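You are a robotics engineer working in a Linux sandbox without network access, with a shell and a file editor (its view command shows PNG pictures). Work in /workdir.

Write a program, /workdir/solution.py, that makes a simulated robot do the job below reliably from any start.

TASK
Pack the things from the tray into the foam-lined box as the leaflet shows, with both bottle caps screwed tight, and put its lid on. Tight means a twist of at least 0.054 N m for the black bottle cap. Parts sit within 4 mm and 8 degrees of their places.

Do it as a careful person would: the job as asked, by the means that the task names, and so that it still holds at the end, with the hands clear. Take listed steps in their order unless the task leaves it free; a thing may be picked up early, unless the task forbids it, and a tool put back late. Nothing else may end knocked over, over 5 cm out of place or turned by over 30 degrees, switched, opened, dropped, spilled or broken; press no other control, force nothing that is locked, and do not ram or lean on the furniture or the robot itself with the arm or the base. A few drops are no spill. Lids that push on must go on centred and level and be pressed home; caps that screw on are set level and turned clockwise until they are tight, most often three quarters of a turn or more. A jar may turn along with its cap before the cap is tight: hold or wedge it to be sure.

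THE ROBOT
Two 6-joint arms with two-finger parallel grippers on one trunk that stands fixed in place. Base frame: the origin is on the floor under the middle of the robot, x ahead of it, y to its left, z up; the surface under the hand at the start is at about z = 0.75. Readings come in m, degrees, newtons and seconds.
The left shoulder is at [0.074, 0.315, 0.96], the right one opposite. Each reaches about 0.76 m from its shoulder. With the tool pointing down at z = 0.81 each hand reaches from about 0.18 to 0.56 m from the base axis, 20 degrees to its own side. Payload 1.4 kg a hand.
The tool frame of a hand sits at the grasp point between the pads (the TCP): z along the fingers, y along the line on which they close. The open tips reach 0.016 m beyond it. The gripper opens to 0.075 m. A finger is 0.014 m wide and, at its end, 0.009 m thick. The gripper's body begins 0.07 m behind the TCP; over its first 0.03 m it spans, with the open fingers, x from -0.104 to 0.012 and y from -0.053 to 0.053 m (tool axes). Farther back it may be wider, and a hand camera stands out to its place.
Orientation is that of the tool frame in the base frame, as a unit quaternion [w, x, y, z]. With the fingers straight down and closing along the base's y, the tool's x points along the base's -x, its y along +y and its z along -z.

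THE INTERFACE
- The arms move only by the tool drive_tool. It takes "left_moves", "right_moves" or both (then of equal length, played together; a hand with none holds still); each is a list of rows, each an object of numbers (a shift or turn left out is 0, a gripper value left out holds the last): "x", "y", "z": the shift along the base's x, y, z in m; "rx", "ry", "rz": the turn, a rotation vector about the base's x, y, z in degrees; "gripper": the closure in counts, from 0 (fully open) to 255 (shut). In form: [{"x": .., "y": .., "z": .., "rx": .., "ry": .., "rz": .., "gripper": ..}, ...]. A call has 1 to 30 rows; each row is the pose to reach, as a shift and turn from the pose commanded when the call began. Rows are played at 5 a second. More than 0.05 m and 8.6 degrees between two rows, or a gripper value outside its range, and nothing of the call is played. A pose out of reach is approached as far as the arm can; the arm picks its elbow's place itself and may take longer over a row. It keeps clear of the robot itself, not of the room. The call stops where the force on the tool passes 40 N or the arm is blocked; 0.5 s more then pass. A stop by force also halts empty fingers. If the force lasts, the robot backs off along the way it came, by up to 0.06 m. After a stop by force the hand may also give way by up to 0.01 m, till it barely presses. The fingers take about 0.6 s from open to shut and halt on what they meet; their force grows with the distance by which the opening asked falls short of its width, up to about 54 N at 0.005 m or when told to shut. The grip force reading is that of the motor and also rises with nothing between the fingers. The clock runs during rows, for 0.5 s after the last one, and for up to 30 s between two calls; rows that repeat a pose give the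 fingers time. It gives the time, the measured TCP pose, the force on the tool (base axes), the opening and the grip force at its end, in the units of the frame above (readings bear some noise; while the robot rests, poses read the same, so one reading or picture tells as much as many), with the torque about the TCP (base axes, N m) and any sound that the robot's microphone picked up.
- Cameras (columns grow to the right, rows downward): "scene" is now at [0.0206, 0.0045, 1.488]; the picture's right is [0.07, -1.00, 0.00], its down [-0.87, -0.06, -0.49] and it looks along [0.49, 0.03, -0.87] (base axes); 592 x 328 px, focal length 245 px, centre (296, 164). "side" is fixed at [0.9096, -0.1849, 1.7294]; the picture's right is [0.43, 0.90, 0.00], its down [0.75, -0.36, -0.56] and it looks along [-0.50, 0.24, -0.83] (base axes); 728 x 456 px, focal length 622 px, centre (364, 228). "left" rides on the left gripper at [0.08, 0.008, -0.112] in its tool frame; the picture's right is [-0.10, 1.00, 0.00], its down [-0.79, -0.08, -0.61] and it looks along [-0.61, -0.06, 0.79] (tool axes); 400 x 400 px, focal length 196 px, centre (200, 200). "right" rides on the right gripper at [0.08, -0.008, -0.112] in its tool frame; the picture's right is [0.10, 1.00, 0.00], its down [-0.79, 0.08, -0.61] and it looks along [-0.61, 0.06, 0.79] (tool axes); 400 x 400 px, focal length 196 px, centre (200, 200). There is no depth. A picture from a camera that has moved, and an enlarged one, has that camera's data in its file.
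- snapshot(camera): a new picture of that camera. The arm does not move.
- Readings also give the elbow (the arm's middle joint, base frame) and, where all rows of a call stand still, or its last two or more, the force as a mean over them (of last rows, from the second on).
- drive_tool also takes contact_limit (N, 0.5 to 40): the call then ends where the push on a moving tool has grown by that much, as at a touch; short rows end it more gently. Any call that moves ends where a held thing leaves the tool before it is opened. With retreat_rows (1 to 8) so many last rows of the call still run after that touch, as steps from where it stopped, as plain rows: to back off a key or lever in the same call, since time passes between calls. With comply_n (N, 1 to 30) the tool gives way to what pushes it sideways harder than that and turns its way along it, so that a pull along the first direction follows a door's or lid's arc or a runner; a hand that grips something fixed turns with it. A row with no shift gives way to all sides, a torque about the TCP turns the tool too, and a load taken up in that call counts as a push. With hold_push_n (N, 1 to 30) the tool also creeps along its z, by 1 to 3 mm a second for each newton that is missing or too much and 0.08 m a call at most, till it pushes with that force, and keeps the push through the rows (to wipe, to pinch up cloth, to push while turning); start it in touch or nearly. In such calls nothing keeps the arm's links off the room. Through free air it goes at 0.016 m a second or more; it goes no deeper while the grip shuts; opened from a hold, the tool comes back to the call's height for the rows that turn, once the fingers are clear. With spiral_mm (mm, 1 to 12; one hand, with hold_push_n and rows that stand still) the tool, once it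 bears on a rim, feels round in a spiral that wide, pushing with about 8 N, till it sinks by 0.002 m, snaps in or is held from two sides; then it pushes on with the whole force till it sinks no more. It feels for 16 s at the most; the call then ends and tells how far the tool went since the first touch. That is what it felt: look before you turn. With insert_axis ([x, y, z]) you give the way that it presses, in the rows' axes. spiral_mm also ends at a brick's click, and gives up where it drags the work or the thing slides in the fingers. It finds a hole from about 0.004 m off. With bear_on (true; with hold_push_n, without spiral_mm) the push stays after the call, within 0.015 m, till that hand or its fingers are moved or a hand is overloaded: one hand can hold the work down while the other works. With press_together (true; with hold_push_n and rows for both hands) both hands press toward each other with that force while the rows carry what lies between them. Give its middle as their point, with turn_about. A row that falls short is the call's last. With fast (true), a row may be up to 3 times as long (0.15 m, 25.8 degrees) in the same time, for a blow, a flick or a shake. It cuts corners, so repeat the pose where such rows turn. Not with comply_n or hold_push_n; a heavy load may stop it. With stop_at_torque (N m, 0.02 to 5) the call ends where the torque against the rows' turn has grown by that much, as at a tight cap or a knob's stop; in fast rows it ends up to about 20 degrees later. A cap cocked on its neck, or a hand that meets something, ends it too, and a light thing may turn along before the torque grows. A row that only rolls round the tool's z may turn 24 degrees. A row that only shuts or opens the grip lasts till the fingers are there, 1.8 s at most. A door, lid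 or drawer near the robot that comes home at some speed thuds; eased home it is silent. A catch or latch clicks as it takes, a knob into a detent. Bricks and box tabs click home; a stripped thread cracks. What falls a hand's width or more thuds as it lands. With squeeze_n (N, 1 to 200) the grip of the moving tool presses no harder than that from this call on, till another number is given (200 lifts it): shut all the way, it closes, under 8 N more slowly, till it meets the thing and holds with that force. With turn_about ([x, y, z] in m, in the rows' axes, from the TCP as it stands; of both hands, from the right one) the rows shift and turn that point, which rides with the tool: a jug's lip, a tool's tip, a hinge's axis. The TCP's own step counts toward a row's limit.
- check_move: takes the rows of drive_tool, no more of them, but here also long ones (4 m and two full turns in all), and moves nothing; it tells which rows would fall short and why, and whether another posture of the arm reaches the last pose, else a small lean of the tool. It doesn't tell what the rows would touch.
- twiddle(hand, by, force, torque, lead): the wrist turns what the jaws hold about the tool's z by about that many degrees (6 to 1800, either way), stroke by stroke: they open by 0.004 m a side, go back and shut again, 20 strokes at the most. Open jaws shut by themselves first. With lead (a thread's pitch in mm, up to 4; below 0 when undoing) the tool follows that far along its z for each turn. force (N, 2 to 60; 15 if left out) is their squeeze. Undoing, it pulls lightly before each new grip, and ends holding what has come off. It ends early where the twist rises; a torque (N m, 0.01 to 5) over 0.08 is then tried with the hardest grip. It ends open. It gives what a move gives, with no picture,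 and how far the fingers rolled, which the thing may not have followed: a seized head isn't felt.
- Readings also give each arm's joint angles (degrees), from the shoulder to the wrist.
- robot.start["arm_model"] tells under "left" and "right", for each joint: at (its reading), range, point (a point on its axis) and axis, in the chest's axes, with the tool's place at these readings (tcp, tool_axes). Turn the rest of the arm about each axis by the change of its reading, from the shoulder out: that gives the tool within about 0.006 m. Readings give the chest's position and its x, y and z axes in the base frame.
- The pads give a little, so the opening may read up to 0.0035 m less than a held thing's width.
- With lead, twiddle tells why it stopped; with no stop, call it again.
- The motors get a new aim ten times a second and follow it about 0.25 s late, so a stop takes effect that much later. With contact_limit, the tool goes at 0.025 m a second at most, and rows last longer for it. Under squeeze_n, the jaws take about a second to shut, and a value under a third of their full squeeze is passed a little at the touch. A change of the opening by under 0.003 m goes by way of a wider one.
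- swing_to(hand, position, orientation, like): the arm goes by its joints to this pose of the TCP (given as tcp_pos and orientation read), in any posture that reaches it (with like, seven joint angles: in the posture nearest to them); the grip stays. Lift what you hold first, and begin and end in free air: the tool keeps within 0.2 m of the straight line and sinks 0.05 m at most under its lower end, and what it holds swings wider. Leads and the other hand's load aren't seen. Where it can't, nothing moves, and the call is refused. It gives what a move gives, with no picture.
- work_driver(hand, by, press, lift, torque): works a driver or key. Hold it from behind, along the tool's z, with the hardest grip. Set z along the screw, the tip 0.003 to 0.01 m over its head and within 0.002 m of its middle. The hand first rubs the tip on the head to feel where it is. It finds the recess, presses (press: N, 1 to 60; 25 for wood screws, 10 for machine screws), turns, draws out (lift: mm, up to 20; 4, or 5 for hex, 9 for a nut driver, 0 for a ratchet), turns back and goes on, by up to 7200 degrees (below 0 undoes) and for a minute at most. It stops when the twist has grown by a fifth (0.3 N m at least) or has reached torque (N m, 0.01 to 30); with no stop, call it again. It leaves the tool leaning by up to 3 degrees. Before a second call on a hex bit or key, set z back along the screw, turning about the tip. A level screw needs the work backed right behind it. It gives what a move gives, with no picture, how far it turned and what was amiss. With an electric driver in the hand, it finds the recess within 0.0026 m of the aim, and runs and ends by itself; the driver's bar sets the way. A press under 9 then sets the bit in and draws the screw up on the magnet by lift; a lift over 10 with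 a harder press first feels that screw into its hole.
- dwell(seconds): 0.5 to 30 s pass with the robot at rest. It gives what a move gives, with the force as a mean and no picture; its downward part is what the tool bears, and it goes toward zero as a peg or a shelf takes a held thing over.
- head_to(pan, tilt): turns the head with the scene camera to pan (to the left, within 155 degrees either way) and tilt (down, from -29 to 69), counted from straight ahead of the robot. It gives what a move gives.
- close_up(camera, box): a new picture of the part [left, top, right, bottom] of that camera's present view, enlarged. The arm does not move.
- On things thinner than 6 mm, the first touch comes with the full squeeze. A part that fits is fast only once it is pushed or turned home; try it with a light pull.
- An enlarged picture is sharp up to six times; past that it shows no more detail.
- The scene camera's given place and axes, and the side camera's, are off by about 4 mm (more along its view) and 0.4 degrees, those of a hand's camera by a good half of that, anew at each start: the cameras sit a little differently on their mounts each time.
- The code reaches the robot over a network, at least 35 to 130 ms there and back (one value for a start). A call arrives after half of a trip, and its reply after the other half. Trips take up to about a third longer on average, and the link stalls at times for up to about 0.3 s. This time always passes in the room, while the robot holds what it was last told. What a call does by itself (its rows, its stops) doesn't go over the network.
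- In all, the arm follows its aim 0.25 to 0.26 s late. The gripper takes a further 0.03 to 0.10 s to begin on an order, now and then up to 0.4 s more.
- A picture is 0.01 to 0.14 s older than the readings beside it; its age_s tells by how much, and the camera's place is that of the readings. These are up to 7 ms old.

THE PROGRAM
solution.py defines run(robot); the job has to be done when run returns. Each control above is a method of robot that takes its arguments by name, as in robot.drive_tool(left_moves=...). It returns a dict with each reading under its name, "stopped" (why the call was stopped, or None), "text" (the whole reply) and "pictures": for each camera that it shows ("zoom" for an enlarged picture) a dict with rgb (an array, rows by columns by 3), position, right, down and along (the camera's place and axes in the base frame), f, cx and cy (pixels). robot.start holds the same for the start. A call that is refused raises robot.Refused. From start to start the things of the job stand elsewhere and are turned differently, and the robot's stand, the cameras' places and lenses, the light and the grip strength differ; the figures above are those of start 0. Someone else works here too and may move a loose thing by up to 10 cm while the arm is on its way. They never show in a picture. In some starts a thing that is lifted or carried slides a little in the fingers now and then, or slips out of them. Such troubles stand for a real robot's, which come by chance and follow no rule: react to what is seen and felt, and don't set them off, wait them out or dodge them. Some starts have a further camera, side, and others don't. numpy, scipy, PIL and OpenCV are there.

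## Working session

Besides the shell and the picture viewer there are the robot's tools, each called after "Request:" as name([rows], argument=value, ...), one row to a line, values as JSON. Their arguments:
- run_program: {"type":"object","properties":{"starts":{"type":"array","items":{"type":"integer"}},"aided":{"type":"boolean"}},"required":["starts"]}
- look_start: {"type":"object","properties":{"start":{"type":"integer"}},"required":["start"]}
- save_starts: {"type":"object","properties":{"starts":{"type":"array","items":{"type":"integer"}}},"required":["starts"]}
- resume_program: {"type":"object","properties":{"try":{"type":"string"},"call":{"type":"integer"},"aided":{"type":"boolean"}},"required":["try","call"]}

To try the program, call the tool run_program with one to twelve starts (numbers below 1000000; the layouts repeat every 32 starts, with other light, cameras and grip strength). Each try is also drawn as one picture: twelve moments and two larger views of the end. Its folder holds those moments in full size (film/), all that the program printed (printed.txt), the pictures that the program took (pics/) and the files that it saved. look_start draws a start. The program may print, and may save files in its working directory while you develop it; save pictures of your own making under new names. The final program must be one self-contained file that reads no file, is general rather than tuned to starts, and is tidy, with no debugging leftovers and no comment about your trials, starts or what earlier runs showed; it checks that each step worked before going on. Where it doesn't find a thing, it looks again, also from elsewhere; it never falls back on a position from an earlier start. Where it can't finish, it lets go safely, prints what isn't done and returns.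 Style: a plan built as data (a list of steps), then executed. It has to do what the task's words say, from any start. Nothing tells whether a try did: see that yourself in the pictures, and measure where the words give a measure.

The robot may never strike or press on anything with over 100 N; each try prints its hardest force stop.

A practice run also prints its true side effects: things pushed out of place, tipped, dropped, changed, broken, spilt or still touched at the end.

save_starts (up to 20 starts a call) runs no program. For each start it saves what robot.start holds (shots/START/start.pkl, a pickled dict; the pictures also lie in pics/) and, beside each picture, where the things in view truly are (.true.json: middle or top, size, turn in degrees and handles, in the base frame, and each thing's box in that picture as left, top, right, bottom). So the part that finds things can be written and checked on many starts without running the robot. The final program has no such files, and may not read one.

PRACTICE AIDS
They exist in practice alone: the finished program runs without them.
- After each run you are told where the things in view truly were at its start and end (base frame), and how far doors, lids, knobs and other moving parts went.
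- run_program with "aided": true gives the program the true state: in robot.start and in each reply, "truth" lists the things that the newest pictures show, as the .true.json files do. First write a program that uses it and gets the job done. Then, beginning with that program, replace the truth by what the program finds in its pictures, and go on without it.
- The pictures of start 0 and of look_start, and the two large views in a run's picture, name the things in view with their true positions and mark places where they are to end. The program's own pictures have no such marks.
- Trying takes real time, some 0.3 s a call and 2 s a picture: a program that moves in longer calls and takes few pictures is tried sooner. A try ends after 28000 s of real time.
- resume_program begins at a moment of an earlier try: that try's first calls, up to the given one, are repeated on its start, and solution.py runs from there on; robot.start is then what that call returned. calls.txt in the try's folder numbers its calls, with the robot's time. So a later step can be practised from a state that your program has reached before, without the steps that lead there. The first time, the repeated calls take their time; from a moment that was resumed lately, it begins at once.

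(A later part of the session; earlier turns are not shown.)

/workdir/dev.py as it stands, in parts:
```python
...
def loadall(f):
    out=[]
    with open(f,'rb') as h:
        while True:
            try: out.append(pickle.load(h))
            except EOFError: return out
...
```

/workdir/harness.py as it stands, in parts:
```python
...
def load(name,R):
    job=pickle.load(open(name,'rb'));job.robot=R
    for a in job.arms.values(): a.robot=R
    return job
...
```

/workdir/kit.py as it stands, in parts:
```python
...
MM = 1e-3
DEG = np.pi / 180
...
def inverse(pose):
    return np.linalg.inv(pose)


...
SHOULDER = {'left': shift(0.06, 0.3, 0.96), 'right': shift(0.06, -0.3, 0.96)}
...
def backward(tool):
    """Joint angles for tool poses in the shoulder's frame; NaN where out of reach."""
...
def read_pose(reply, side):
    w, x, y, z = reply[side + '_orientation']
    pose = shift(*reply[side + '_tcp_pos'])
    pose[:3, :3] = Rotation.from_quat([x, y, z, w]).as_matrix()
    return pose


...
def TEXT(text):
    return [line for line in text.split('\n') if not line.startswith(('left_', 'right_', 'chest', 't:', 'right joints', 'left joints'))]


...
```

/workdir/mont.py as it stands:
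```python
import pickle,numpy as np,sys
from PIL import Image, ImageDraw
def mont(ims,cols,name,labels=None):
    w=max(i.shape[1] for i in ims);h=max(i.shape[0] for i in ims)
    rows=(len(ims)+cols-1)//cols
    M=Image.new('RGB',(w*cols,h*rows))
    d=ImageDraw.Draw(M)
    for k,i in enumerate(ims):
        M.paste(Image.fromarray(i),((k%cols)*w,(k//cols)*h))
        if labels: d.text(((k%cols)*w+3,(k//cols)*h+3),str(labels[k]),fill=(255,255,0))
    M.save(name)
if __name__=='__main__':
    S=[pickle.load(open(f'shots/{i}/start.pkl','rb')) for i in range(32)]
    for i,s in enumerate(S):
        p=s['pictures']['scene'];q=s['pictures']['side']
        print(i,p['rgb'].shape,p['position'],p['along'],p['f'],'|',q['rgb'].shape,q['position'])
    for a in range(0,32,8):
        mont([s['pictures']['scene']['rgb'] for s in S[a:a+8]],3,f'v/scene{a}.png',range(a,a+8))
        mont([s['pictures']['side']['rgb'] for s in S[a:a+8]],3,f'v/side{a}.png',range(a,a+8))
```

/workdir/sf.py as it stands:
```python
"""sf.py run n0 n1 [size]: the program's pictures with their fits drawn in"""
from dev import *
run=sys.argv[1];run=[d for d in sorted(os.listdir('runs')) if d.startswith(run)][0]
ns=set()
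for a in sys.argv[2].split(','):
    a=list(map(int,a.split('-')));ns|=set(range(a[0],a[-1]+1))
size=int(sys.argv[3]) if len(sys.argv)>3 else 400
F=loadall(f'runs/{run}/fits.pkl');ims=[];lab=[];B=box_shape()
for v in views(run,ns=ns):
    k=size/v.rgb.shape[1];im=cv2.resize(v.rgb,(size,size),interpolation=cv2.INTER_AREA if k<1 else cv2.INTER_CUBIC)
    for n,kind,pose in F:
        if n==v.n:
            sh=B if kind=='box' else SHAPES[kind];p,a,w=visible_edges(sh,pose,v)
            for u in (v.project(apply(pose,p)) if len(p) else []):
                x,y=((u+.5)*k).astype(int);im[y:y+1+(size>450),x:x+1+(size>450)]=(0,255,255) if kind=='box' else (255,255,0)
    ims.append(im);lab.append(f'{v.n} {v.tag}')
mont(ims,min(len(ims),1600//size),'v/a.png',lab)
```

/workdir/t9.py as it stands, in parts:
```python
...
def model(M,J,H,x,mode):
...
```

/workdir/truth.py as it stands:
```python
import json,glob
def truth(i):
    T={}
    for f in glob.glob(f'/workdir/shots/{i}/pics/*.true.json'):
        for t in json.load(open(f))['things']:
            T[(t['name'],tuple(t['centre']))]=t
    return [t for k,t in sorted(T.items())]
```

```bash
cd /workdir && cat dev.py | head -60; python - <<'E'
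from dev import *
from harness import *
for s in (107,108,109,110,111,112,113,114):
    job=pickle.load(open(f'runs/031_start{s}/job4.pkl','rb'))
    for side in ('left','right'):
        e=job.arms[side].model.errors
        print(s,side,'off',(e[:6]/DEG).round(1),'base',(e[6:9]/DEG).round(1),(e[9:12]/MM).round(1),'sag',(e[18:]/DEG).round(2))
E
```

```text
import os;os.environ["OPENBLAS_NUM_THREADS"]="1"
import sys,pickle,time,json
sys.path.insert(0,'/workdir')
from kit import *
from mont import mont
from truth import truth
np.set_printoptions(precision=3,suppress=True,linewidth=200)
def draw(view,things,scale=2,blockers=(),img=None,col=(255,255,0)):
    im=cv2.resize(view.rgb,None,fx=scale,fy=scale,interpolation=cv2.INTER_CUBIC) if img is None else img
    for sh,po in things:
        p,a,rim=visible_edges(sh,po,view,blockers)
        for u,r in zip(view.project(apply(po,p)) if len(p) else [],rim):
            x,y=(u+.5)*scale
            im[int(y),int(x)]=col if r>.5 else (255,0,255)
    return im
def desc(p): return np.r_[p[:3,3]*1000,yaw_of(p)/DEG,np.arccos(min(1,p[2,2]))/DEG].round(1)
def rectv(v,o,ex,ey,w,h,res,grid=None):
    i,j=np.meshgrid(np.arange(w)-w/2+.5,np.arange(h)-h/2+.5)
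    P=np.array(o)+i[...,None]*res*np.array(ex)+j[...,None]*res*np.array(ey)
    uv=v.project(P).astype(np.float32);im=cv2.remap(v.rgb,uv[...,0],uv[...,1],cv2.INTER_CUBIC)
    if grid:
        g=grid/res
        for a in np.arange(-int(w/2/g),int(w/2/g)+1):
            for b in np.arange(-int(h/2/g),int(h/2/g)+1):
                x,y=int(w/2+a*g),int(h/2+b*g)
                im[max(y-1,0):y+1,max(x-1,0):x+1]=(255,0,0) if a==0 or b==0 else (0,255,255)
    return im
def tri(obs):
    A=0;b=0;R=[]
    for v,u in obs:
        d=v.pose[:3,:3]@unit(np.r_[(np.array(u)-v.centre)/v.focal,1]);P=np.eye(3)-np.outer(d,d);A=A+P;b=b+P@v.pose[:3,3];R.append((P,v.pose[:3,3]))
    x=np.linalg.solve(A,b);return x,[round(np.linalg.norm(P@(x-c))*1e3,1) for P,c in R]
def shapefit(make,x0,views,sig,blockers=(),widths=(4,3,2,1.5,1,1,.7,.7),rimonly=False):
    x=np.array(x0,float);sig=np.array(sig,float)
    for w in widths:
        sh,po=make(x);per=[make(x+1e-3*e) for e in np.eye(len(x))];J=[];r=[];W=[]
        for v in views:
            eye=(inverse(po)@v.pose)[:3,3];P,idx,rim=sh.contour(eye);idx=idx[v.sees(apply(po,P[idx]),blockers)]
            if rimonly: idx=idx[rim[idx]]
            if len(idx): idx=idx[~hidden(P[idx],eye,sh.solids,-.3*MM)]
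            if len(idx)<3: continue
            px,n,_=edge_geometry(P[idx],sh.along[idx],po,v)
            sc=v.focal/np.linalg.norm(eye)/1000;wp=max(.6,w*sc*.4)
            _,o,s=match_edges(P[idx],sh.along[idx],rim[idx],po,v,wp)[:3]
            cols=[]
            for s2,p2 in per:
                Q=s2.contour((inverse(p2)@v.pose)[:3,3])[0]
                j=np.argmin(((P[idx][:,None]-Q[None])**2).sum(2)+1e-6*(1-abs(sh.along[idx]@s2.along.T)),1)
                cols.append(np.clip(((v.project(apply(p2,Q[j]))-px)*n).sum(1)/1e-3/wp,-200,200))
            J.append(np.array(cols).T);r.append(o);W.append(s)
        J,r,W=map(np.concatenate,(J,r,W));d=0*x
        for _ in range(3):
            ww=W/(1+(r-J@d)**2)**2;H=J.T*ww@J+np.diag(sig**-2);d=np.linalg.solve(H,J.T*ww@r-(x-x0)/sig**2)
        x=x+d
    return x,np.sqrt(np.diag(inverse(H))),ww.mean()
def loadall(f):
    out=[]
    with open(f,'rb') as h:
        while True:
            try: out.append(pickle.load(h))
107 left off [-0.5 -0.2  0.   1.4  0.8 -0.6] base [ 0.1 -1.  -0.2] [ 3.1  9.9 -3.2] sag [0.   0.07 0.08 0.22 1.14 0.  ]
107 right off [-0.5 -0.3  0.1 -0.3 -0.5  1.6] base [ 0.  -0.7 -0.2] [-9.6 13.9 -0.1] sag [0.   0.05 0.1  0.28 1.04 0.  ]
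108 left off [ 0.2 -0.1 -0.3 -1.  -1.8  1.6] base [ 0.  -0.8  0.1] [ 0.9  4.6 -1.2] sag [0.   0.08 0.08 0.35 1.02 0.  ]
108 right off [-0.7  0.3  0.2  2.2  2.3 -0.8] base [-0.1 -1.2 -0.2] [13.5 -0.2 -1.8] sag [0.   0.06 0.08 0.29 1.09 0.  ]
109 left off [-0.   0.2 -0.3 -2.4 -0.5  1.4] base [ 0.  -0.5 -0. ] [-6.9  8.4  3.7] sag [0.   0.05 0.08 0.43 1.14 0.  ]
109 right off [ 0.2  0.1 -0.   1.4 -0.8  2.7] base [-0.2 -1.   0.1] [ 9.   6.  -1.8] sag [0.   0.05 0.09 0.27 1.09 0.  ]
110 left off [-0.5  0.4 -0.2  0.3  1.9 -1.6] base [-0.1 -1.  -0.2] [ 6.1 -7.3 -0.2] sag [0.   0.06 0.09 0.39 0.93 0.  ]
110 right off [-0.  -0.2  0.3 -3.3 -0.5  1.9] base [-0.  -0.7 -0. ] [-9.3 -2.1  1.4] sag [0.   0.05 0.09 0.16 1.07 0.  ]
111 left off [-0.1 -0.2  0.1 -1.4 -0.1 -2.9] base [ 0.  -0.7 -0. ] [-7.8  3.1  0.2] sag [0.   0.05 0.09 0.34 1.04 0.  ]
111 right off [-0.5 -0.3 -0.1 -3.   0.6 -0.7] base [-0.2 -0.5 -0.2] [-20.3   5.6   1.1] sag [0.   0.05 0.08 0.26 1.11 0.  ]
112 left off [-0.2  0.2  0.  -0.9 -0.6  1.2] base [ 0.1 -0.8 -0.1] [1.4 8.8 1. ] sag [0.   0.06 0.07 0.29 1.12 0.  ]
112 right off [-0.5 -0.1  0.3 -2.5  0.6  1.8] base [-0.1 -0.6 -0.2] [-8.  8.  2.] sag [0.   0.04 0.09 0.3  1.06 0.  ]
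113 left off [ 0.4  0.2  0.  -3.1 -1.5 -0.2] base [ 0.2 -1.2  0.1] [-13.1  -1.4   1.4] sag [0.   0.07 0.08 0.37 0.94 0.  ]
113 right off [-0.  -0.1  0.4  0.3  0.4  1.9] base [ 0.  -0.6 -0. ] [ 3.3 -2.3  0.7] sag [0.   0.04 0.08 0.35 1.14 0.  ]
114 left off [-0.1 -0.1  0.3  0.3 -0.5  2.9] base [ 0.1 -0.9 -0. ] [-2.1 -4.6  0.1] sag [0.   0.06 0.1  0.37 1.03 0.  ]
114 right off [-0.9 -0.2 -0.2  0.7  3.4 -1.7] base [-0.2 -0.5 -0.3] [ -6.7 -12.2  -1.5] sag [ 0.    0.05  0.08  0.31  1.15 -0.  ]
```

```bash
cd /workdir && cat > t61.py <<'E'
from dev import *
run=sys.argv[1];rec=loadall(f'runs/{run}/rec.pkl');side=sys.argv[2]
lo,hi=int(sys.argv[3]),int(sys.argv[4]);allrows=set(map(int,sys.argv[5:]))
cmd=read_pose(rec[0][3],side)
def add(b,w):
    p=b.copy();p[:3,3]+=[w['x'],w['y'],w['z']];p[:3,:3]=Rotation.from_rotvec(np.array([w['rx'],w['ry'],w['rz']])*DEG).as_matrix()@b[:3,:3];return p
ik=lambda p:(backward(inverse(SHOULDER[side])@p)/DEG).round(1)
for n,name,k,r in rec:
    if name=='drive_tool' and side+'_moves' in k:
        rows=k[side+'_moves'];P=[add(cmd,w) for w in rows];cmd=P[-1]
        got=read_pose(r,side);odd=r['stopped'] or 'out of reach' in r['text']
        if lo<=n<=hi:
            print(n,len(rows),'cmd',ik(cmd),'got',ik(got),'cmd-got',((cmd-got)[:3,3]/MM).round(1),'ODD' if odd else '',r[side+'_opening'])
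            if n in allrows:
                for i,p in enumerate(P): print('    ',i+1,ik(p))
        if odd: cmd=got
E
python t61.py 031_start109 left 338 357 356; python t61.py 031_start109 left 376 384 384
```

```text
338 5 cmd [-45.6  47.9 -34.7 -36.   19.7  35. ] got [-45.5  47.3 -32.1 -37.5  19.5  35.2] cmd-got [ 2.7 -2.4  6.9]  0.042
340 26 cmd [  7.6  57.7 -51.5 -13.8  -0.6  79.4] got [  7.8  55.6 -48.5 -15.8  -0.9  79.3] cmd-got [ 0.  -1.1 -4.8]  0.0402
341 4 cmd [  8.   58.3 -52.2 -13.   -1.1  78.6] got [  8.1  58.2 -52.1 -13.4  -1.2  78.8] cmd-got [-0.9 -0.4  0. ]  0.0402
344 4 cmd [  8.1  57.3 -36.4 -28.4  -1.4  78.1] got [  8.1  56.9 -36.4 -28.7  -1.3  78.6] cmd-got [-3.  -0.4 -4.1]  0.0402
345 1 cmd [  8.2  57.1 -36.1 -28.4  -1.5  77.9] got [  8.1  57.2 -36.6 -28.4  -1.3  78.6] cmd-got [-2.5 -0.5 -1.5]  0.0402
347 4 cmd [  8.2  58.5 -31.4 -34.5  -1.7  77.8] got [  8.3  58.  -31.4 -34.4  -1.6  78. ] cmd-got [-1.3 -0.7 -4. ]  0.0402
348 1 cmd [  8.2  58.5 -31.7 -34.5  -1.7  78.3] got [  8.2  58.1 -31.3 -34.4  -1.7  78.3] cmd-got [ 1.3 -0.2 -1.1]  0.0402
349 1 cmd [  8.   58.6 -32.  -34.6  -1.5  78.3] got [  8.3  58.3 -31.5 -34.6  -1.6  78.4] cmd-got [ 1.4 -1.4 -0.7]  0.0402
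351 1 cmd [  8.   58.6 -32.  -34.6  -1.5  78.3] got [  8.1  58.3 -31.8 -34.1  -1.4  78.2] cmd-got [ 2.4 -0.6 -1.1]  0.0225
352 4 cmd [  8.1  56.6 -35.1 -29.3  -1.4  78.3] got [  8.2  57.6 -33.5 -29.6  -1.4  78.3] cmd-got [ 9.3  0.1 16.5]  0.0225
353 5 cmd [  8.   56.8 -51.3 -14.3  -1.5  78.3] got [  8.2  57.7 -50.4 -13.9  -1.1  78.2] cmd-got [ 6.3 -1.6 12.4]  0.0225
354 1 cmd [  8.   55.2 -49.5 -15.8  -1.7  78.3] got [  8.1  56.2 -48.4 -15.6  -1.1  78.3] cmd-got [ 5.9 -1.6 14.3]  0.0225
356 26 cmd [-38.7   nan   nan   nan   3.5 -51.3] got [-22.6  57.  -64.5  -1.1   0.3  -8.4] cmd-got [-31.2 -93.6  18.9] ODD 0.0225
     1 [  8.2  52.7 -51.9 -13.8  -1.8  78.3]
     2 [  8.3  50.2 -53.8 -12.1  -2.   78.2]
     3 [  6.   50.5 -54.2 -11.6  -1.7  72.3]
     4 [  4.1  50.8 -54.7 -11.1  -1.7  66.9]
     5 [  2.2  51.1 -55.3 -10.5  -1.6  61.5]
     6 [  0.3  51.5 -56.   -9.9  -1.5  56. ]
     7 [ -1.6  52.  -56.8  -9.2  -1.4  50.6]
     8 [ -3.5  52.5 -57.7  -8.4  -1.3  45.2]
     9 [ -5.4  53.  -58.7  -7.5  -1.2  39.8]
     10 [ -7.3  53.6 -59.8  -6.6  -1.1  34.4]
     11 [ -9.2  54.2 -61.1  -5.6  -1.   28.9]
     12 [-11.1  54.9 -62.6  -4.5  -0.8  23.5]
     13 [-13.1  55.7 -64.2  -3.3  -0.6  18.1]
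     14 [-15.   56.7 -66.2  -1.9  -0.4  12.8]
     15 [-16.9  57.9 -68.8  -0.2  -0.2   7.4]
     16 [-18.9  60.  -73.    2.3   0.    2. ]
     17 [-20.8   nan   nan   nan   0.3  -3.4]
     18 [-22.8   nan   nan   nan   0.6  -8.7]
     19 [-24.8   nan   nan   nan   0.9 -14.1]
     20 [-26.7   nan   nan   nan   1.2 -19.4]
     21 [-28.7   nan   nan   nan   1.5 -24.8]
     22 [-30.7   nan   nan   nan   1.9 -30.1]
     23 [-32.7   nan   nan   nan   2.2 -35.4]
     24 [-34.7   nan   nan   nan   2.6 -40.7]
     25 [-36.7   nan   nan   nan   3.  -46. ]
     26 [-38.7   nan   nan   nan   3.5 -51.3]
357 21 cmd [ 55.2   3.6  14.4 -33.2  -0.1   0.1] got [ 54.3   3.4  14.2 -32.6   0.9   0.6] cmd-got [-0.6  2.6 -1.9]  0.0225
377 26 cmd [-10.8  53.  -50.8 -13.4  10.   73.6] got [-11.4  56.5 -57.   -8.4  11.9  73.8] cmd-got [ 2.7 -0.9  3.2]  0.0225
378 2 cmd [-11.   47.2 -40.9 -20.9  10.5  73.2] got [-11.5  50.5 -45.  -16.6  12.3  73.5] cmd-got [ 4.9 -1.6 10.1]  0.0225
380 14 cmd [ 12.2   nan   nan   nan  12.9 -10.6] got [ 11.7  59.8 -61.9 -22.4  12.7 -10.5] cmd-got [6.8 6.3 3. ]  0.0225
382 14 cmd [ 10.9  -3.3  40.1 -64.6  22.4 -69.5] got [ 10.8  -4.7  40.4 -61.7  19.6 -69.3] cmd-got [6.9 9.3 2.7]  0.0225
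384 20 cmd [-9.7  nan  nan  nan 11.8 54.8] got [ -9.7  65.3 -68.3 -23.9  14.1  51.6] cmd-got [ 17.  -11.9  12.4] ODD 0.0225
     1 [  9.6   1.2  32.6 -60.7  20.8 -60.5]
     2 [  8.1   5.4  26.1 -58.6  20.4 -52.2]
     3 [  6.7   9.6  19.6 -56.4  19.9 -43.9]
     4 [  5.3  13.8  13.  -54.3  19.4 -35.6]
     5 [  3.9  18.1   6.4 -52.1  18.9 -27.3]
     6 [  2.5  22.3  -0.3 -49.9  18.3 -19. ]
     7 [  1.2  26.6  -7.  -47.7  17.7 -10.7]
     8 [ -0.2  31.  -13.8 -45.5  17.   -2.5]
     9 [ -1.6  35.3 -20.7 -43.3  16.3   5.7]
     10 [ -2.9  39.8 -27.7 -41.   15.6  13.9]
     11 [ -4.3  44.3 -34.9 -38.7  14.9  22.1]
     12 [ -5.6  49.  -42.4 -36.3  14.1  30.3]
     13 [ -7.   54.  -50.5 -33.6  13.3  38.5]
     14 [ -8.4  59.6 -59.9 -30.3  12.6  46.6]
     15 [-9.7  nan  nan  nan 11.8 54.8]
     16 [-9.7  nan  nan  nan 11.8 54.8]
     17 [-9.7  nan  nan  nan 11.8 54.8]
     18 [-9.7  nan  nan  nan 11.8 54.8]
     19 [-9.7  nan  nan  nan 11.8 54.8]
     20 [-9.7  nan  nan  nan 11.8 54.8]
```

```bash
cd /workdir && cat src/30_cat.py | sed -n 1,104p; ls runs/031_start113/film runs/031_start113/pics | head -30
```

```text
# ---------------------------------------------------------------- the kit

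FOAM_TOP, POCKET_FLOOR, BOX_TOP, TRAY_FLOOR, LID_TOP = 30, 10, 90, 4, 28
POCKETS = {  # middle and size in the box's frame; round ones have no depth
    'left battery': (-77, 61, 105, 25), 'soap': (0, 61, 36, 22), 'right battery': (77, 61, 105, 25),
    'adaptor': (-98, 5, 62, 32), 'heater': (-33, 5, 52, 29), 'charger': (15.5, 5, 29, 29),
    'white reel': (58, 5, 40, 20), 'red reel': (107, 5, 40, 20),
    'plasters': (-105, -55, 42, 20), 'white tube': (-58, -55, 24, 0), 'brown bottle': (-18, -55, 26, 26),
    'teal bottle': (18, -55, 26, 26), 'green tube': (56, -55, 24, 0), 'cotton buds': (90, -55, 20, 28),
    'thread': (119, -55, 22, 22)}


@dataclass(frozen=True)
class Place:
    """Where a part goes in the box's frame, with the heights of its foot as it enters and once it is in."""
    kind: str
    x: float
    y: float
    mouth: float
    floor: float


PLACES = {name: Place(name.removeprefix('left ').removeprefix('right '), *np.array([x, y, FOAM_TOP, POCKET_FLOOR]) * MM)
          for name, (x, y, *_) in POCKETS.items()}
PLACES |= {f'{colour} cap': Place('cap', *np.array([*POCKETS[f'{colour} bottle'][:2], 73, 66]) * MM)
           for colour in ('teal', 'brown')}
PLACES['lid'] = Place('lid', 0, 0, BOX_TOP * MM, 65 * MM)


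@cache
def box_shape(filled=(), spacing=4.0):
    edges = outline(oblong(276, 196, BOX_TOP)) + outline(oblong(270, 190, BOX_TOP))
    for name, (x, y, width, depth) in POCKETS.items():
        edges += outline(oblong(18, 8, FOAM_TOP + 0.3, x, y + (depth or width) / 2 + 7))
        if name not in filled:
            edges += outline(oblong(width, depth, FOAM_TOP, x, y) if depth else ring(width, FOAM_TOP, x, y, 16))
    walls = [block(276, 3, 0, BOX_TOP, y=y) for y in (-96.5, 96.5)]
    walls += [block(3, 196, 0, BOX_TOP, x=x) for x in (-136.5, 136.5)]
    return Shape(walls + [block(270, 190, 0, FOAM_TOP)], edges, spacing, bare=False)


def rounded(width, depth, z, radius):
    return [(x + radius * np.cos(a), y + radius * np.sin(a), z)
            for k, (x, y, _) in enumerate(oblong(width - 2 * radius, depth - 2 * radius, z))
            for a in np.linspace(k - 2, k - 1, 4) * np.pi / 2]


TRAY = Shape([Solid(rounded(337, 297, 0, 14) + rounded(340, 300, 10, 14))], spacing=6)
TRAY_SOLIDS = [block(340, 300, 0, TRAY_FLOOR), *(block(340, 4, 0, 11, y=y) for y in (-148, 148)),
               *(block(4, 300, 0, 11, x=x) for x in (-168, 168))]
LID = Shape([block(285, 205, 0, LID_TOP), block(44, 14, 24, 46, radius=3)], outline(oblong(72, 26, 29)), 4)
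BOX = Shape([block(276, 196, 0, BOX_TOP)])


def bottle():
    return Shape([block(24, 24, 0, 52, radius=3.8), drum(12.9, 51, 63, 0.7)],
                 outline(ring(8.8, 63)) + labels(16.2, 25.3, 45.6, 24))


def plug(width, depth, height, radius, marks=()):
    prongs = [block(1.4, 6.3, height - 1, height + 16, x=x) for x in (-6.4, 6.4)]
    return Shape([block(width, depth, 0, height, radius=radius)] + prongs, marks)


def reel():
    flanges = [block(38, 18, z, z + 5, radius=1.6) for z in (0, 49)]
    plugs = [block(13.6, 8, 52, 60, x=x, radius=1) for x in (-9, 9)]
    return Shape(flanges + [block(35, 15, 0, 54, radius=3)] + plugs)


def tube():
    shoulder, crimp = np.array(ring(21.7, 17)), np.array(ring(20, 76)) * [1.5, 0.065, 1]
    cap, levels = drum(21.7, 0, 17), [shoulder + share * (crimp - shoulder) for share in (0, 0.4, 0.7, 1)]
    return Shape([cap, *(Solid(np.vstack(pair)) for pair in zip(levels, levels[1:]))],
                 [*cap.edges(), *Solid(np.vstack([shoulder, crimp])).edges()], bare=False)


def carton(width, depth, height):
    return Shape([block(width, depth, 0, height)])


SLITS = [edge for k in range(4) for edge in labels(28.4, 22.1 + 6.3 * k, 24.2 + 6.3 * k, 27)]
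SHAPES = {
    'teal bottle': bottle(), 'brown bottle': bottle(), 'cap': Shape([drum(20.2, 0, 13), drum(20.8, 12.2, 18.2)]),
    'soap': carton(34, 20, 56), 'battery': Shape([block(103, 23, 0, 66, radius=2.3)], labels(66.4, 24.5, 61.2, 23)),
    'charger': plug(27, 27, 40, 2.6), 'heater': plug(50, 27, 56, 7, SLITS), 'adaptor': plug(60, 30, 46, 2.7),
    'red reel': reel(), 'white reel': reel(), 'green tube': tube(), 'white tube': tube(),
    'thread': carton(20, 20, 46), 'cotton buds': carton(18, 26, 72), 'plasters': carton(40, 18, 50), 'lid': LID}


WIDEST = 0.075


@cache
def hand_solids(opening_mm, travel_mm=0):
    """The fingers and the body of a hand, in the tool's frame, with the room that each finger sweeps as it closes."""
    steps = [(16.3, 4.7, -7, 9), (4.7, -10.5, -31.5, 11), (-10.5, -33, -50, 18.5), (-33, -48, -79, 23)]
    fingers = [block(8 - back, thick + travel_mm, upper, lower, (8 + back) / 2, side * (opening_mm + thick - travel_mm) / 2)
               for lower, upper, back, thick in steps for side in (-1, 1)]
    roots = block(116, opening_mm + 48, -70, -48, x=-46)
    return fingers + [roots, block(116, 108, -105, -68, x=-46), block(70, 70, -200, -105, x=-44),
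                      block(100, 40, -138, -108, x=50)]


runs/031_start113/film:
00_0s.png
01_35s.png
02_60s.png
03_100s.png
04_147s.png
05_230s.png
06_287s.png
07_413s.png
08_579s.png
09_766s.png
10_852s.png
11_985s.png

runs/031_start113/pics:
000_left.json
000_left.png
000_right.json
000_right.png
000_scene.json
000_scene.png
000_side.json
000_side.png
004_scene.json
004_scene.png
005_side.json
005_side.png
008_right.json
008_right.png
010_right.json
```

View /workdir/runs/031_start112/film.png

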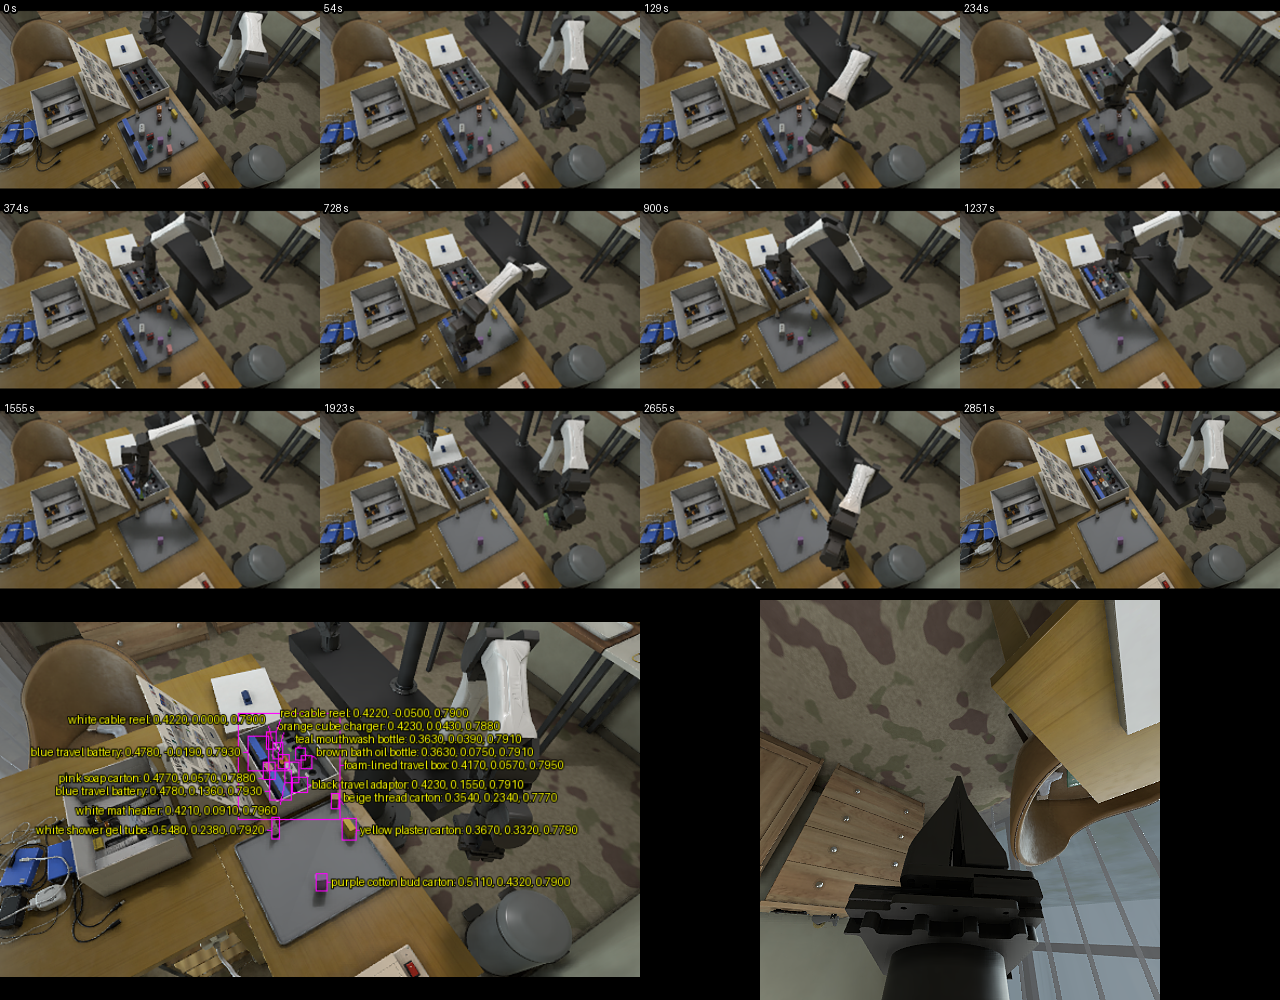

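```bash
cd /workdir && awk -F'[][ ]' '$2>=655 && $2<=690' runs/031_start112/log.txt | cut -c1-220; python - <<'E'
from dev import *
R=loadall('runs/031_start112/rec.pkl')
last=None
for n,name,k,r in R[660:]:
    if 'left_opening' in r:
        if last is None or abs(r['left_opening']-last)>0.0006: print(n,name,r['t'],r['left_opening'],r['left_finger_force'],r['left_tcp_pos'],{a:b for a,b in k.items() if 'moves' not in a},TEXT(r['text']))
        last=r['left_opening']
E
python sf.py 031_start112 662-673 300; grep -h " grip\| opening\|^.* tube .*cost" runs/031_start1*/log.txt | grep -A2 "tube .*cost" | cut -c1-170 | grep -v '^--'
```

```text
[655 1072s 100c]  at [0.3 0.8 4.8 | 0.1 -0.1 0.0]
[656 1074s 100c]  in [-0.6 -0.1 -14.0 | -0.1 0.1 0.0] [0.8 0.7 1. ]
[657 1075s 100c]  down to [-0.6 -0.0 -0.3 | -0.1 0.1 0.0] [ 0.  -0.8  0.5]
[661 1079s 100c]  box 0.88 181 [-0.2 -0.0 -1.2 | 0.0 0.1 0.1]
[661 1079s 100c]  seated white reel 0.78 0.69 105 [-0.2 0.3 0.2 | 0.9 -0.6 -0.4] [-0.6 -1.6 3.9 | -1.2 -0.0 -0.5]
[661 1079s 100c] saved 9
[661 1079s 100c] == pack the tubes 1
[661 1079s 101c] green tube green tube left final cost 3.6 slant 15 tilt 0 [-10.236   0.     58.557] [0. 1. 0.]
[663 1085s 101c]  sight 0.64 119 [-0.7 0.0 0.0 | 0.0 0.0 0.2]
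[664 1085s 101c]  around box 0.0 0
[667 1088s 101c]  sight 0.68 116 [0.5 -0.6 0.3 | -0.0 0.1 -0.1]
[668 1090s 101c]  down [0.4 0.1 -0.9 | 0.1 -0.0 -0.0] [-0.1 -0.1  0.5]
[669 1090s 101c]  last sight 0.66 121 [0.3 0.4 0.2 | -0.0 0.0 0.0]
[670 1092s 101c]  grip 0.0116 0.018000000000000002 [2.3 0.6 1.9 | -0.4 0.4 0.5] [-1.6 -0.3 -0.2]
[673 1095s 101c] TROUBLE pack the tubes Lost('the green tube has slipped out of the fingers') check_hold:1830<pick:1823<pack:1739<attempt:2128
[673 1095s 101c] == pack the tubes 2
[681 1115s 103c] spot 0.83 1062 [0.42  0.061 0.75 ] -90.53087413967074
[681 1115s 103c] follow [1.6 0.6 0.9 | 0.2 -0.1 -0.2]
[688 1133s 105c] spot 0.92 783 [ 0.407 -0.282  0.75 ] -100.70106016672877
660 drive_tool 1078.8 0.026 0.0 [0.4243, 0.0066, 0.9006] {} []
670 drive_tool 1091.5 0.0116 25.0 [0.4385, 0.4045, 0.8103] {'squeeze_n': 30} []
671 drive_tool 1093.7 0.0036 30.5 [0.4384, 0.4051, 0.836] {} []
800 drive_tool 1481.8 0.0023 26.7 [0.3661, 0.4127, 0.9315] {} []
894 drive_tool 1788.5 0.0013 27.6 [0.6348, 0.5335, 0.9329] {} []
915 drive_tool 1867.0 0.0 56.0 [0.4587, -0.0808, 0.901] {} []
[871 1316s 109c] green tube green tube left rest cost 4.6 slant 0 tilt 0 [ 0.  0. 44.] [ 0. -1.  0.]
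[882 1336s 109c]  grip 0.0164 0.018000000000000002 [0.1 1.1 0.1 | -0.1 0.1 0.3] [ 0.1 -0.2  0.4]
[885 1339s 109c]  opening 0.0164
[894 1351s 111c] green tube green tube right final cost 2.5 slant 0 tilt -0 [ 0.  0. 53.] [ 0. -1.  0.]
[905 1370s 111c]  grip 0.0127 0.018000000000000002 [0.2 -0.1 -1.4 | -0.1 -0.1 -0.0] [-1.6 -2.1 -0.6]
[908 1373s 111c]  opening 0.0127
[922 1394s 112c] white tube white tube right final cost 3.4 slant 30 tilt -0 [-6.5    0.    51.258] [0. 1. 0.]
[940 1412s 113c]  grip 0.0139 0.018000000000000002 [-0.8 -0.0 -1.6 | 0.0 0.0 -0.0] [1.9 2.5 0.2]
[946 1417s 113c]  opening 0.0139
[527 853s 65c] green tube green tube left final cost 2.7 slant 15 tilt 0 [ 3.365  0.    52.557] [ 0. -1.  0.]
[537 865s 65c]  grip 0.0137 0.018000000000000002 [0.8 0.5 0.7 | -0.1 0.2 -0.0] [ 0.3 -0.2  1.6]
[540 868s 65c]  opening 0.0137
[560 901s 68c] white tube white tube right final cost 2.5 slant 0 tilt 0 [ 0.  0. 53.] [0. 1. 0.]
[616 1029s 75c] white tube white tube right final cost 2.9 slant 15 tilt 0 [ 3.365  0.    52.557] [ 0. -1.  0.]
[626 1047s 75c]  grip 0.0157 0.018000000000000002 [0.9 -0.3 2.3 | 0.0 -0.0 0.0] [ 1.2  3.2 -0.5]
[629 1050s 75c]  opening 0.0157
[640 1103s 122c] green tube green tube left final cost 2.5 slant 0 tilt -0 [ 0.  0. 53.] [0. 1. 0.]
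[653 1119s 123c]  grip 0.0138 0.018000000000000002 [0.8 0.6 1.5 | 0.0 0.0 0.1] [ 2.1  0.4 -0.2]
[656 1122s 123c]  opening 0.0138
[678 1158s 125c] white tube white tube left final cost 4.1 slant 15 tilt -0 [10.236  0.    58.557] [ 0. -1.  0.]
[686 1168s 126c]  grip 0.0124 0.018000000000000002 [0.8 -0.9 1.2 | -0.0 -0.0 0.0] [ 0.9  0.6 -0.4]
[689 1171s 126c]  opening 0.0123
[820 1299s 98c] green tube green tube left final cost 2.6 slant 0 tilt -0 [ 0.  0. 53.] [0. 1. 0.]
[833 1317s 98c]  grip 0.0136 0.018000000000000002 [0.2 1.4 -0.0 | -0.1 -0.1 -0.0] [ 0.4  0.5 -0.2]
[836 1320s 98c]  opening 0.0136
[851 1342s 100c] white tube white tube left askew cost 5.4 slant 18 tilt 10 [ 1.142  0.627 42.128] [-0.    -0.985  0.174]
[868 1362s 101c]  grip 0.0178 0.028 [-0.1 -1.6 0.8 | 0.3 -0.1 -0.1] [-4.2 -0.6 -0.4]
[872 1366s 101c]  opening 0.0178
[886 1382s 103c] white tube white tube left final cost 3.3 slant 15 tilt -0 [10.236  0.    58.557] [ 0. -1.  0.]
[898 1394s 103c]  grip 0.0114 0.018000000000000002 [-0.0 0.1 0.3 | -0.0 -0.0 0.0] [-2.9 -0.5 -0.1]
[901 1397s 104c]  opening 0.0113
[661 1079s 101c] green tube green tube left final cost 3.6 slant 15 tilt 0 [-10.236   0.     58.557] [0. 1. 0.]
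[670 1092s 101c]  grip 0.0116 0.018000000000000002 [2.3 0.6 1.9 | -0.4 0.4 0.5] [-1.6 -0.3 -0.2]
[96 209s 28c]  grip 0.0231 0.024 [-0.6 1.0 1.3 | -0.4 -0.2 -0.0] [-0.2  0.1  0.1]
[534 881s 70c] green tube green tube left final cost 2.7 slant 15 tilt -0 [-3.365  0.    52.557] [0. 1. 0.]
[542 894s 71c]  grip 0.0145 0.018000000000000002 [1.0 0.9 1.4 | -0.0 0.1 0.0] [-0.8 -0.8  0. ]
[545 897s 71c]  opening 0.0144
[564 930s 73c] white tube white tube left final cost 3.2 slant 15 tilt 0 [10.236  0.    58.557] [ 0. -1.  0.]
[572 940s 73c]  grip 0.0122 0.018000000000000002 [1.6 -1.1 2.3 | -0.1 0.4 0.3] [0.9 1.  0.2]
[575 943s 73c]  opening 0.0122
```

View /workdir/v/a.png

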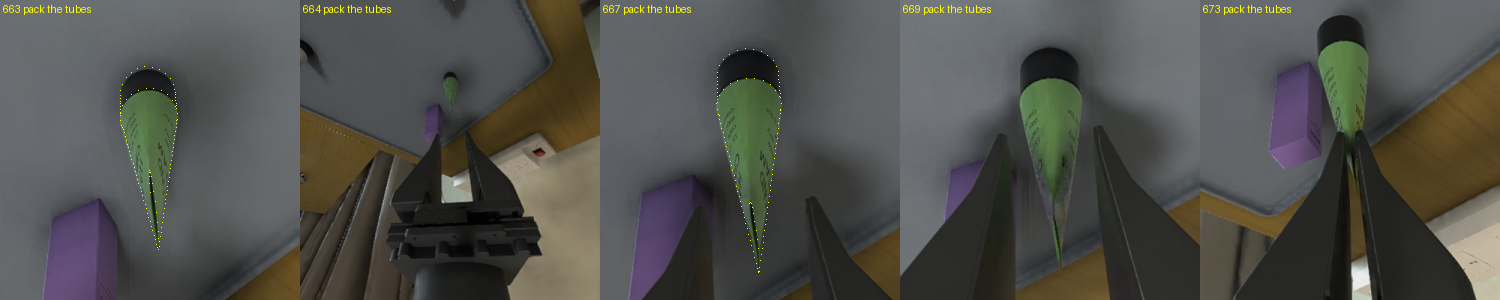

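```bash
cd /workdir && awk -F'[][ ]' '$2>=514' runs/031_start109/log.txt | cut -c1-220; python sf.py 031_start109 517-526,553-553 300
```

```text
[514 992s 85c] tray 0.78 761 [-0.5 1.4 -1.4 | 0.1 0.1 0.3]
[514 992s 86c]  replanned True 3.7139880587408873
[517 1001s 87c]  hold 0.53 0.57 118 [-0.0 1.3 -0.0 | 1.2 0.1 -0.3] [-6.5 2.3 -1.3 | 1.4 5.3 0.3]
[517 1001s 87c]  box 0.82 554 [-0.4 1.1 -0.0 | 0.1 -0.1 -0.2]
[520 1004s 87c]  hold 0.4 0.55 98 [-0.2 0.6 0.0 | 0.5 0.0 0.3] [-6.7 1.2 0.0 | 0.9 6.5 -0.3]
[520 1004s 87c]  box 0.8 430 [-3.1 -0.4 -1.0 | 0.0 0.0 0.2]
[523 1009s 87c]  at [17.8 12.1 27.9 | 2.4 -2.9 -0.8]
[524 1012s 87c]  in [15.7 10.0 22.4 | 1.7 -2.7 -0.3] [-7.5 -5.3 28.2]
[525 1012s 87c]  box 0.5 401 [0.8 -2.8 -5.9 | 0.4 0.6 0.3]
[525 1012s 87c] TROUBLE pack the soap and the batteries Lost('the box is not where it was') fit_box:1459<corrected:1897<insert:1866<deliver:1769<pack:1740
[525 1012s 87c] == pack the soap and the batteries 2
[538 1039s 89c] spot 0.83 1409 [ 0.393 -0.023  0.75 ] -90.04034373996446
[538 1039s 89c] follow [-23.6 -1.5 0.9 | -0.1 0.1 4.6]
[545 1058s 91c] spot 0.87 704 [ 0.364 -0.379  0.751] -91.0285315487201
[545 1058s 91c]  replanned True 3.6864580878998847
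[553 1076s 92c]  hold 0.51 0.56 101 [-0.1 -0.3 -0.0 | -0.2 0.1 0.7] [-4.2 0.8 1.7 | 0.3 3.2 0.4]
[553 1076s 92c]  box 0.26 584 [4.0 6.5 -1.2 | -0.0 0.3 0.1]
[553 1076s 92c] TROUBLE pack the soap and the batteries Lost('the box is not where it was') fit_box:1459<check_box:1463<deliver:1757<pack:1740<attempt:2128
[553 1076s 92c] == let go 1
[553 1076s 92c] == let go 1
[567 1096s 92c]  set down [-5.6 14.3 28.4 | 2.2 1.2 -0.9] [-5.7  2.1 32.9]
[567 1096s 92c] TROUBLE let go Trouble('something is in the way of the battery') set_down:1948<put_back:2102<attempt:2128
[567 1096s 92c] == let go 1
```

View /workdir/v/a.png

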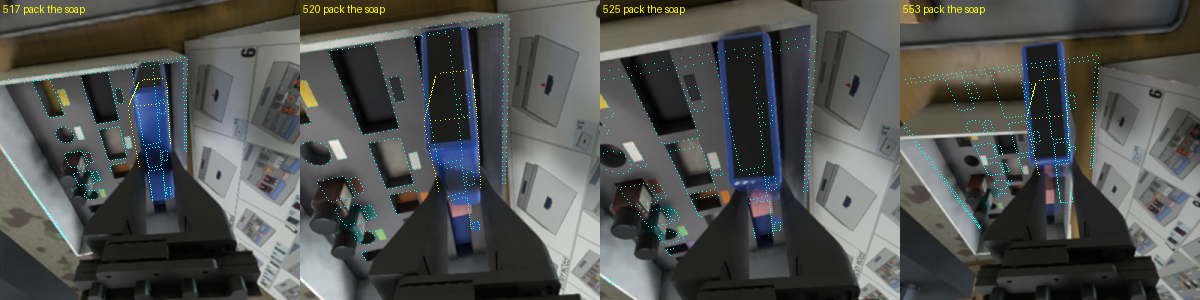

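View /workdir/runs/031_start109/film.png

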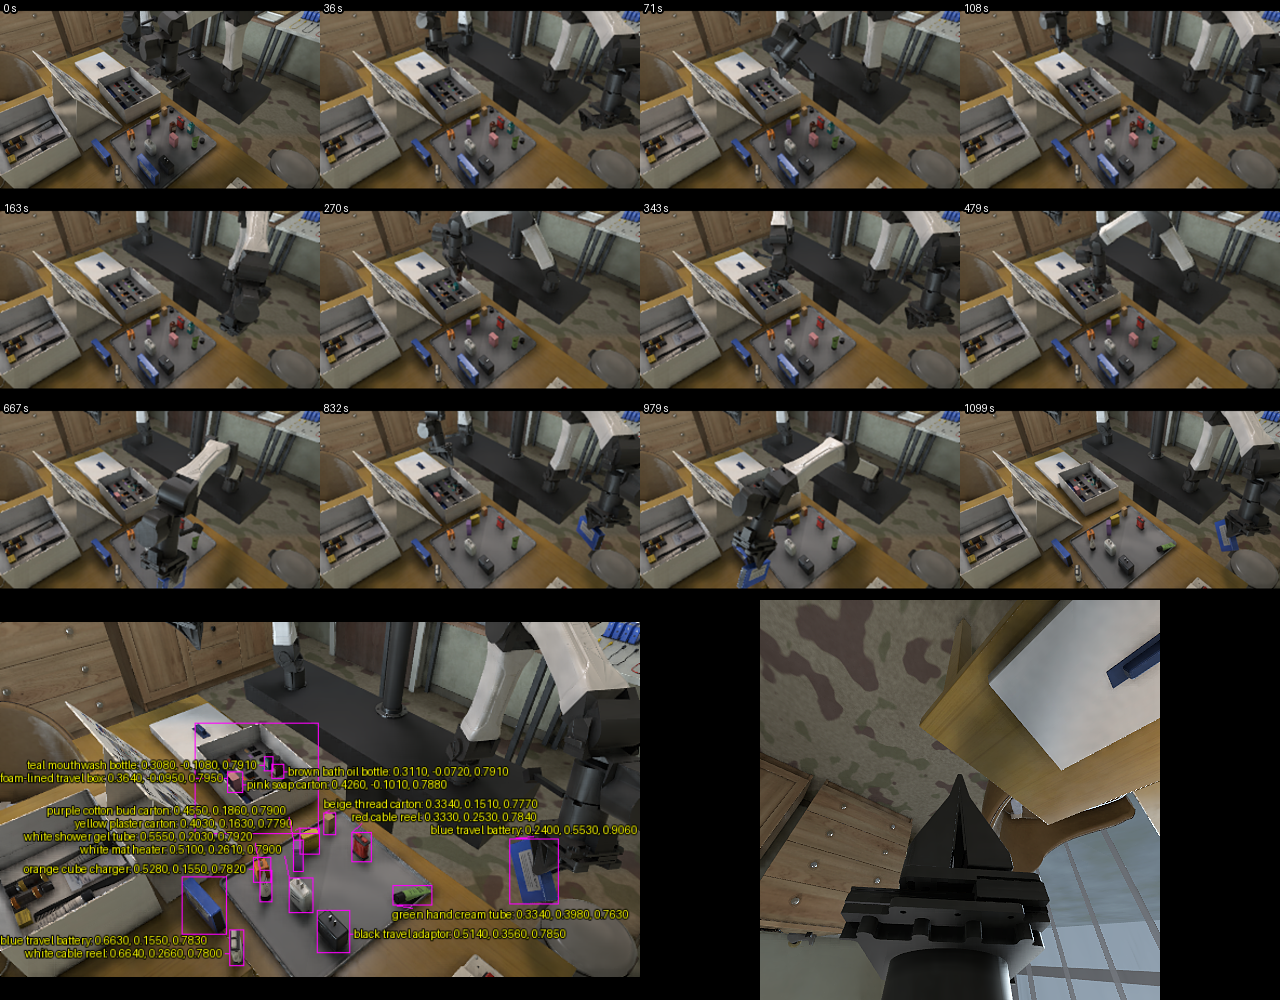

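```bash
cd /workdir && awk -F'[][ ]' '$2>=385 && $2<=500' runs/031_start111/log.txt | grep -v " box " | cut -c1-190 | head -70; python sf.py 031_start111 405-440 300
```

```text
[388 674s 62c]  askew [(np.float64(0.93), '[-1.6 -0.0 0.8 | 1.1 1.7 2.0]'), (np.float64(0.92), '[2.5 -1.2 -0.2 | 0.8 -1.4 2.4]'), (np.float64(0.94), '[-1.5 0.8 0.6 | 1.1 1.6 0.9]'), (np.floa
[388 674s 62c]  hold 0.93 0.95 119 [0.3 -0.9 -0.1 | 0.0 0.0 1.0] [2.7 -0.3 1.4 | -0.1 0.2 -0.5]
[388 674s 62c]  opening 0.0226
[388 674s 63c]  replanned False 7.49608492247814
[392 680s 63c]  hold 0.96 0.96 119 [0.2 -1.1 -0.1 | -0.5 -0.0 0.8] [0.2 -1.1 0.0 | -0.5 0.1 0.8]
[395 683s 63c]  set down [-1.1 -1.3 2.5 | -0.5 0.2 -0.1] [-1.   0.4 -0.4]
[400 688s 63c]  sight 0.88 87 [-0.6 0.4 -1.2 | 0.1 -0.1 -1.6]
[400 688s 64c] battery right battery left final cost 4.1 slant 30 tilt -0 [ 3.     0.    55.196] [ 0. -1.  0.]
[403 692s 64c]  sight 0.93 143 [1.6 -0.6 0.2 | -0.2 0.1 0.4]
[408 696s 64c]  sight 0.88 176 [0.1 0.1 0.0 | 0.2 -0.0 0.0]
[409 697s 64c]  down [-1.4 0.1 -2.7 | -0.3 0.0 0.1] [ 0.1 -0.8  0. ]
[414 701s 64c]  last sight 0.88 176 [0.3 0.2 0.9 | 0.0 0.2 0.0]
[415 702s 64c]  grip 0.0226 0.023 [0.3 0.3 0.5 | 0.2 0.0 -0.1] [-1.8 -1.  -0.2]
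[419 706s 64c]  hold 0.85 0.9 124 [1.5 0.3 0.4 | 0.3 -0.5 -0.4] [1.3 0.2 0.7 | 0.3 0.4 -0.2]
[419 706s 64c]  opening 0.0226
[422 713s 65c]  hold 0.91 0.84 125 [1.2 -0.3 0.2 | -0.1 -0.6 -0.2] [-2.1 1.1 -4.0 | 0.3 0.2 -0.8]
[425 717s 65c]  hold 0.88 0.87 126 [0.4 -0.2 0.6 | 0.1 0.2 -0.2] [0.7 0.1 0.8 | 0.1 0.2 -0.5]
[427 720s 65c]  at [0.5 -0.1 4.8 | 0.2 -0.2 -0.1]
[428 722s 65c]  in [-3.5 -3.1 -2.3 | -0.3 0.4 0.1] [ 0.5 -0.1  0.8]
[429 722s 65c]  rests 0.73 113 [-3.0 -4.2 -0.8 | -0.6 1.1 0.7] [-0.3 -0.3 -0.3 | -0.3 0.8 0.3]
[432 725s 65c]  in [-1.8 0.7 -5.0 | -0.5 0.7 0.2] [ 1.4 -0.2 -1.7]
[433 725s 65c]  rests 0.65 129 [-3.0 -1.7 -0.1 | 0.1 1.6 3.3] [-1.5 -1.1 -0.1 | 0.6 0.9 3.0]
[436 730s 65c]  in [-3.4 -2.2 3.4 | -0.3 1.6 1.3] [-1.2  0.6  1.2]
[437 730s 66c]  rests 0.67 124 [-3.5 -3.8 -0.3 | -2.8 2.1 -0.8] [-0.5 -1.0 0.0 | -2.3 0.6 -2.4]
[440 734s 66c]  in [-2.2 -0.4 4.4 | -1.2 0.9 -0.8] [ 0.5 -1.1  1.3]
[441 734s 66c]  rests 0.61 153 [-2.3 -0.4 0.0 | 0.4 -1.9 2.0] [-0.7 -0.1 0.1 | 1.5 -2.8 2.5]
[444 738s 66c]  in [1.2 2.2 -1.0 | 0.4 -0.9 0.5] [ 0.9 -0.7  0.2]
[445 738s 66c]  rests 0.65 117 [-1.1 4.4 0.3 | 0.8 -0.0 -2.0] [-1.3 2.7 0.0 | 0.3 0.8 -2.6]
[448 742s 66c]  in [0.5 3.0 -0.1 | 0.5 -0.0 -1.0] [ 0.1 -1.  -1.2]
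[449 742s 66c]  rests 0.72 133 [3.7 3.1 0.4 | 0.9 0.2 -2.5] [2.2 1.1 0.1 | 0.3 0.3 -1.8]
[452 746s 66c]  in [2.5 2.6 -1.5 | 0.7 -0.7 -1.3] [-0.9  0.5  0.5]
[453 746s 66c]  rests 0.77 122 [5.5 1.3 0.3 | 0.4 -1.3 -0.1] [2.7 -1.3 -0.1 | -0.4 -0.5 1.0]
[456 750s 66c]  in [1.8 0.3 0.5 | 0.0 -0.7 -0.1] [ 1.8 -1.6  2.3]
[457 750s 66c]  rests 0.77 123 [2.8 -0.9 -0.1 | 0.5 -1.5 -0.2] [1.0 0.7 0.1 | 0.5 -0.7 -0.4]
[460 754s 66c]  in [-0.2 2.0 -4.3 | 0.1 -0.2 -0.4] [-0.1  0.4 -2.1]
[461 754s 67c]  rests 0.66 139 [1.2 3.3 0.2 | -0.1 -1.8 -1.7] [-0.9 2.2 0.1 | -0.2 -1.5 -1.4]
[464 759s 67c]  in [-1.7 2.2 -2.0 | 0.2 -0.8 -1.0] [-0.2 -0.2 -1.6]
[465 759s 67c]  rests 0.64 117 [-4.6 2.7 0.2 | 0.7 1.4 -0.5] [-1.0 0.3 -0.1 | 0.4 2.3 0.3]
[468 763s 67c]  in [1.6 -1.4 7.8 | 0.3 0.6 -0.1] [-0.1 -1.   5.7]
[469 763s 67c]  rests 0.76 138 [1.5 -4.3 -0.4 | 0.3 0.7 0.7] [-1.2 -1.6 -0.0 | 0.1 0.1 0.6]
[472 767s 67c]  in [-0.6 0.9 -1.1 | -0.1 0.1 0.0] [ 0.2 -0.1  1.7]
[473 767s 67c]  rests 0.77 148 [2.5 2.5 0.3 | -0.8 0.2 -0.8] [1.8 0.0 -0.1 | -0.6 0.2 -1.2]
[476 771s 67c]  in [-2.8 0.9 -3.4 | 0.1 0.6 -0.8] [ 2.  -2.3  1.2]
[477 771s 67c]  rests 0.77 120 [-8.4 -2.0 -0.4 | 0.8 3.2 2.4] [-3.4 -1.4 -0.4 | 0.6 2.6 3.2]
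[480 775s 67c]  in [2.7 -0.6 1.5 | 0.2 0.7 1.0] [ 1.  -1.1  2.3]
[481 775s 68c]  rests 0.72 117 [5.8 -1.3 -0.2 | 0.0 0.8 0.7] [-0.3 0.1 -0.0 | -0.1 0.1 -0.4]
[483 777s 68c] TROUBLE pack the soap and the batteries Trouble('the battery does not go into its place') insert:1871<deliver:1769<pack:1740<attempt:2128
[483 777s 68c] == pack the soap and the batteries 2
[495 805s 71c] spot 0.84 1440 [ 0.356 -0.042  0.75 ] -94.0368276694081
[495 805s 71c] follow [-0.1 -0.8 -0.5 | 0.1 0.1 -0.1]
```

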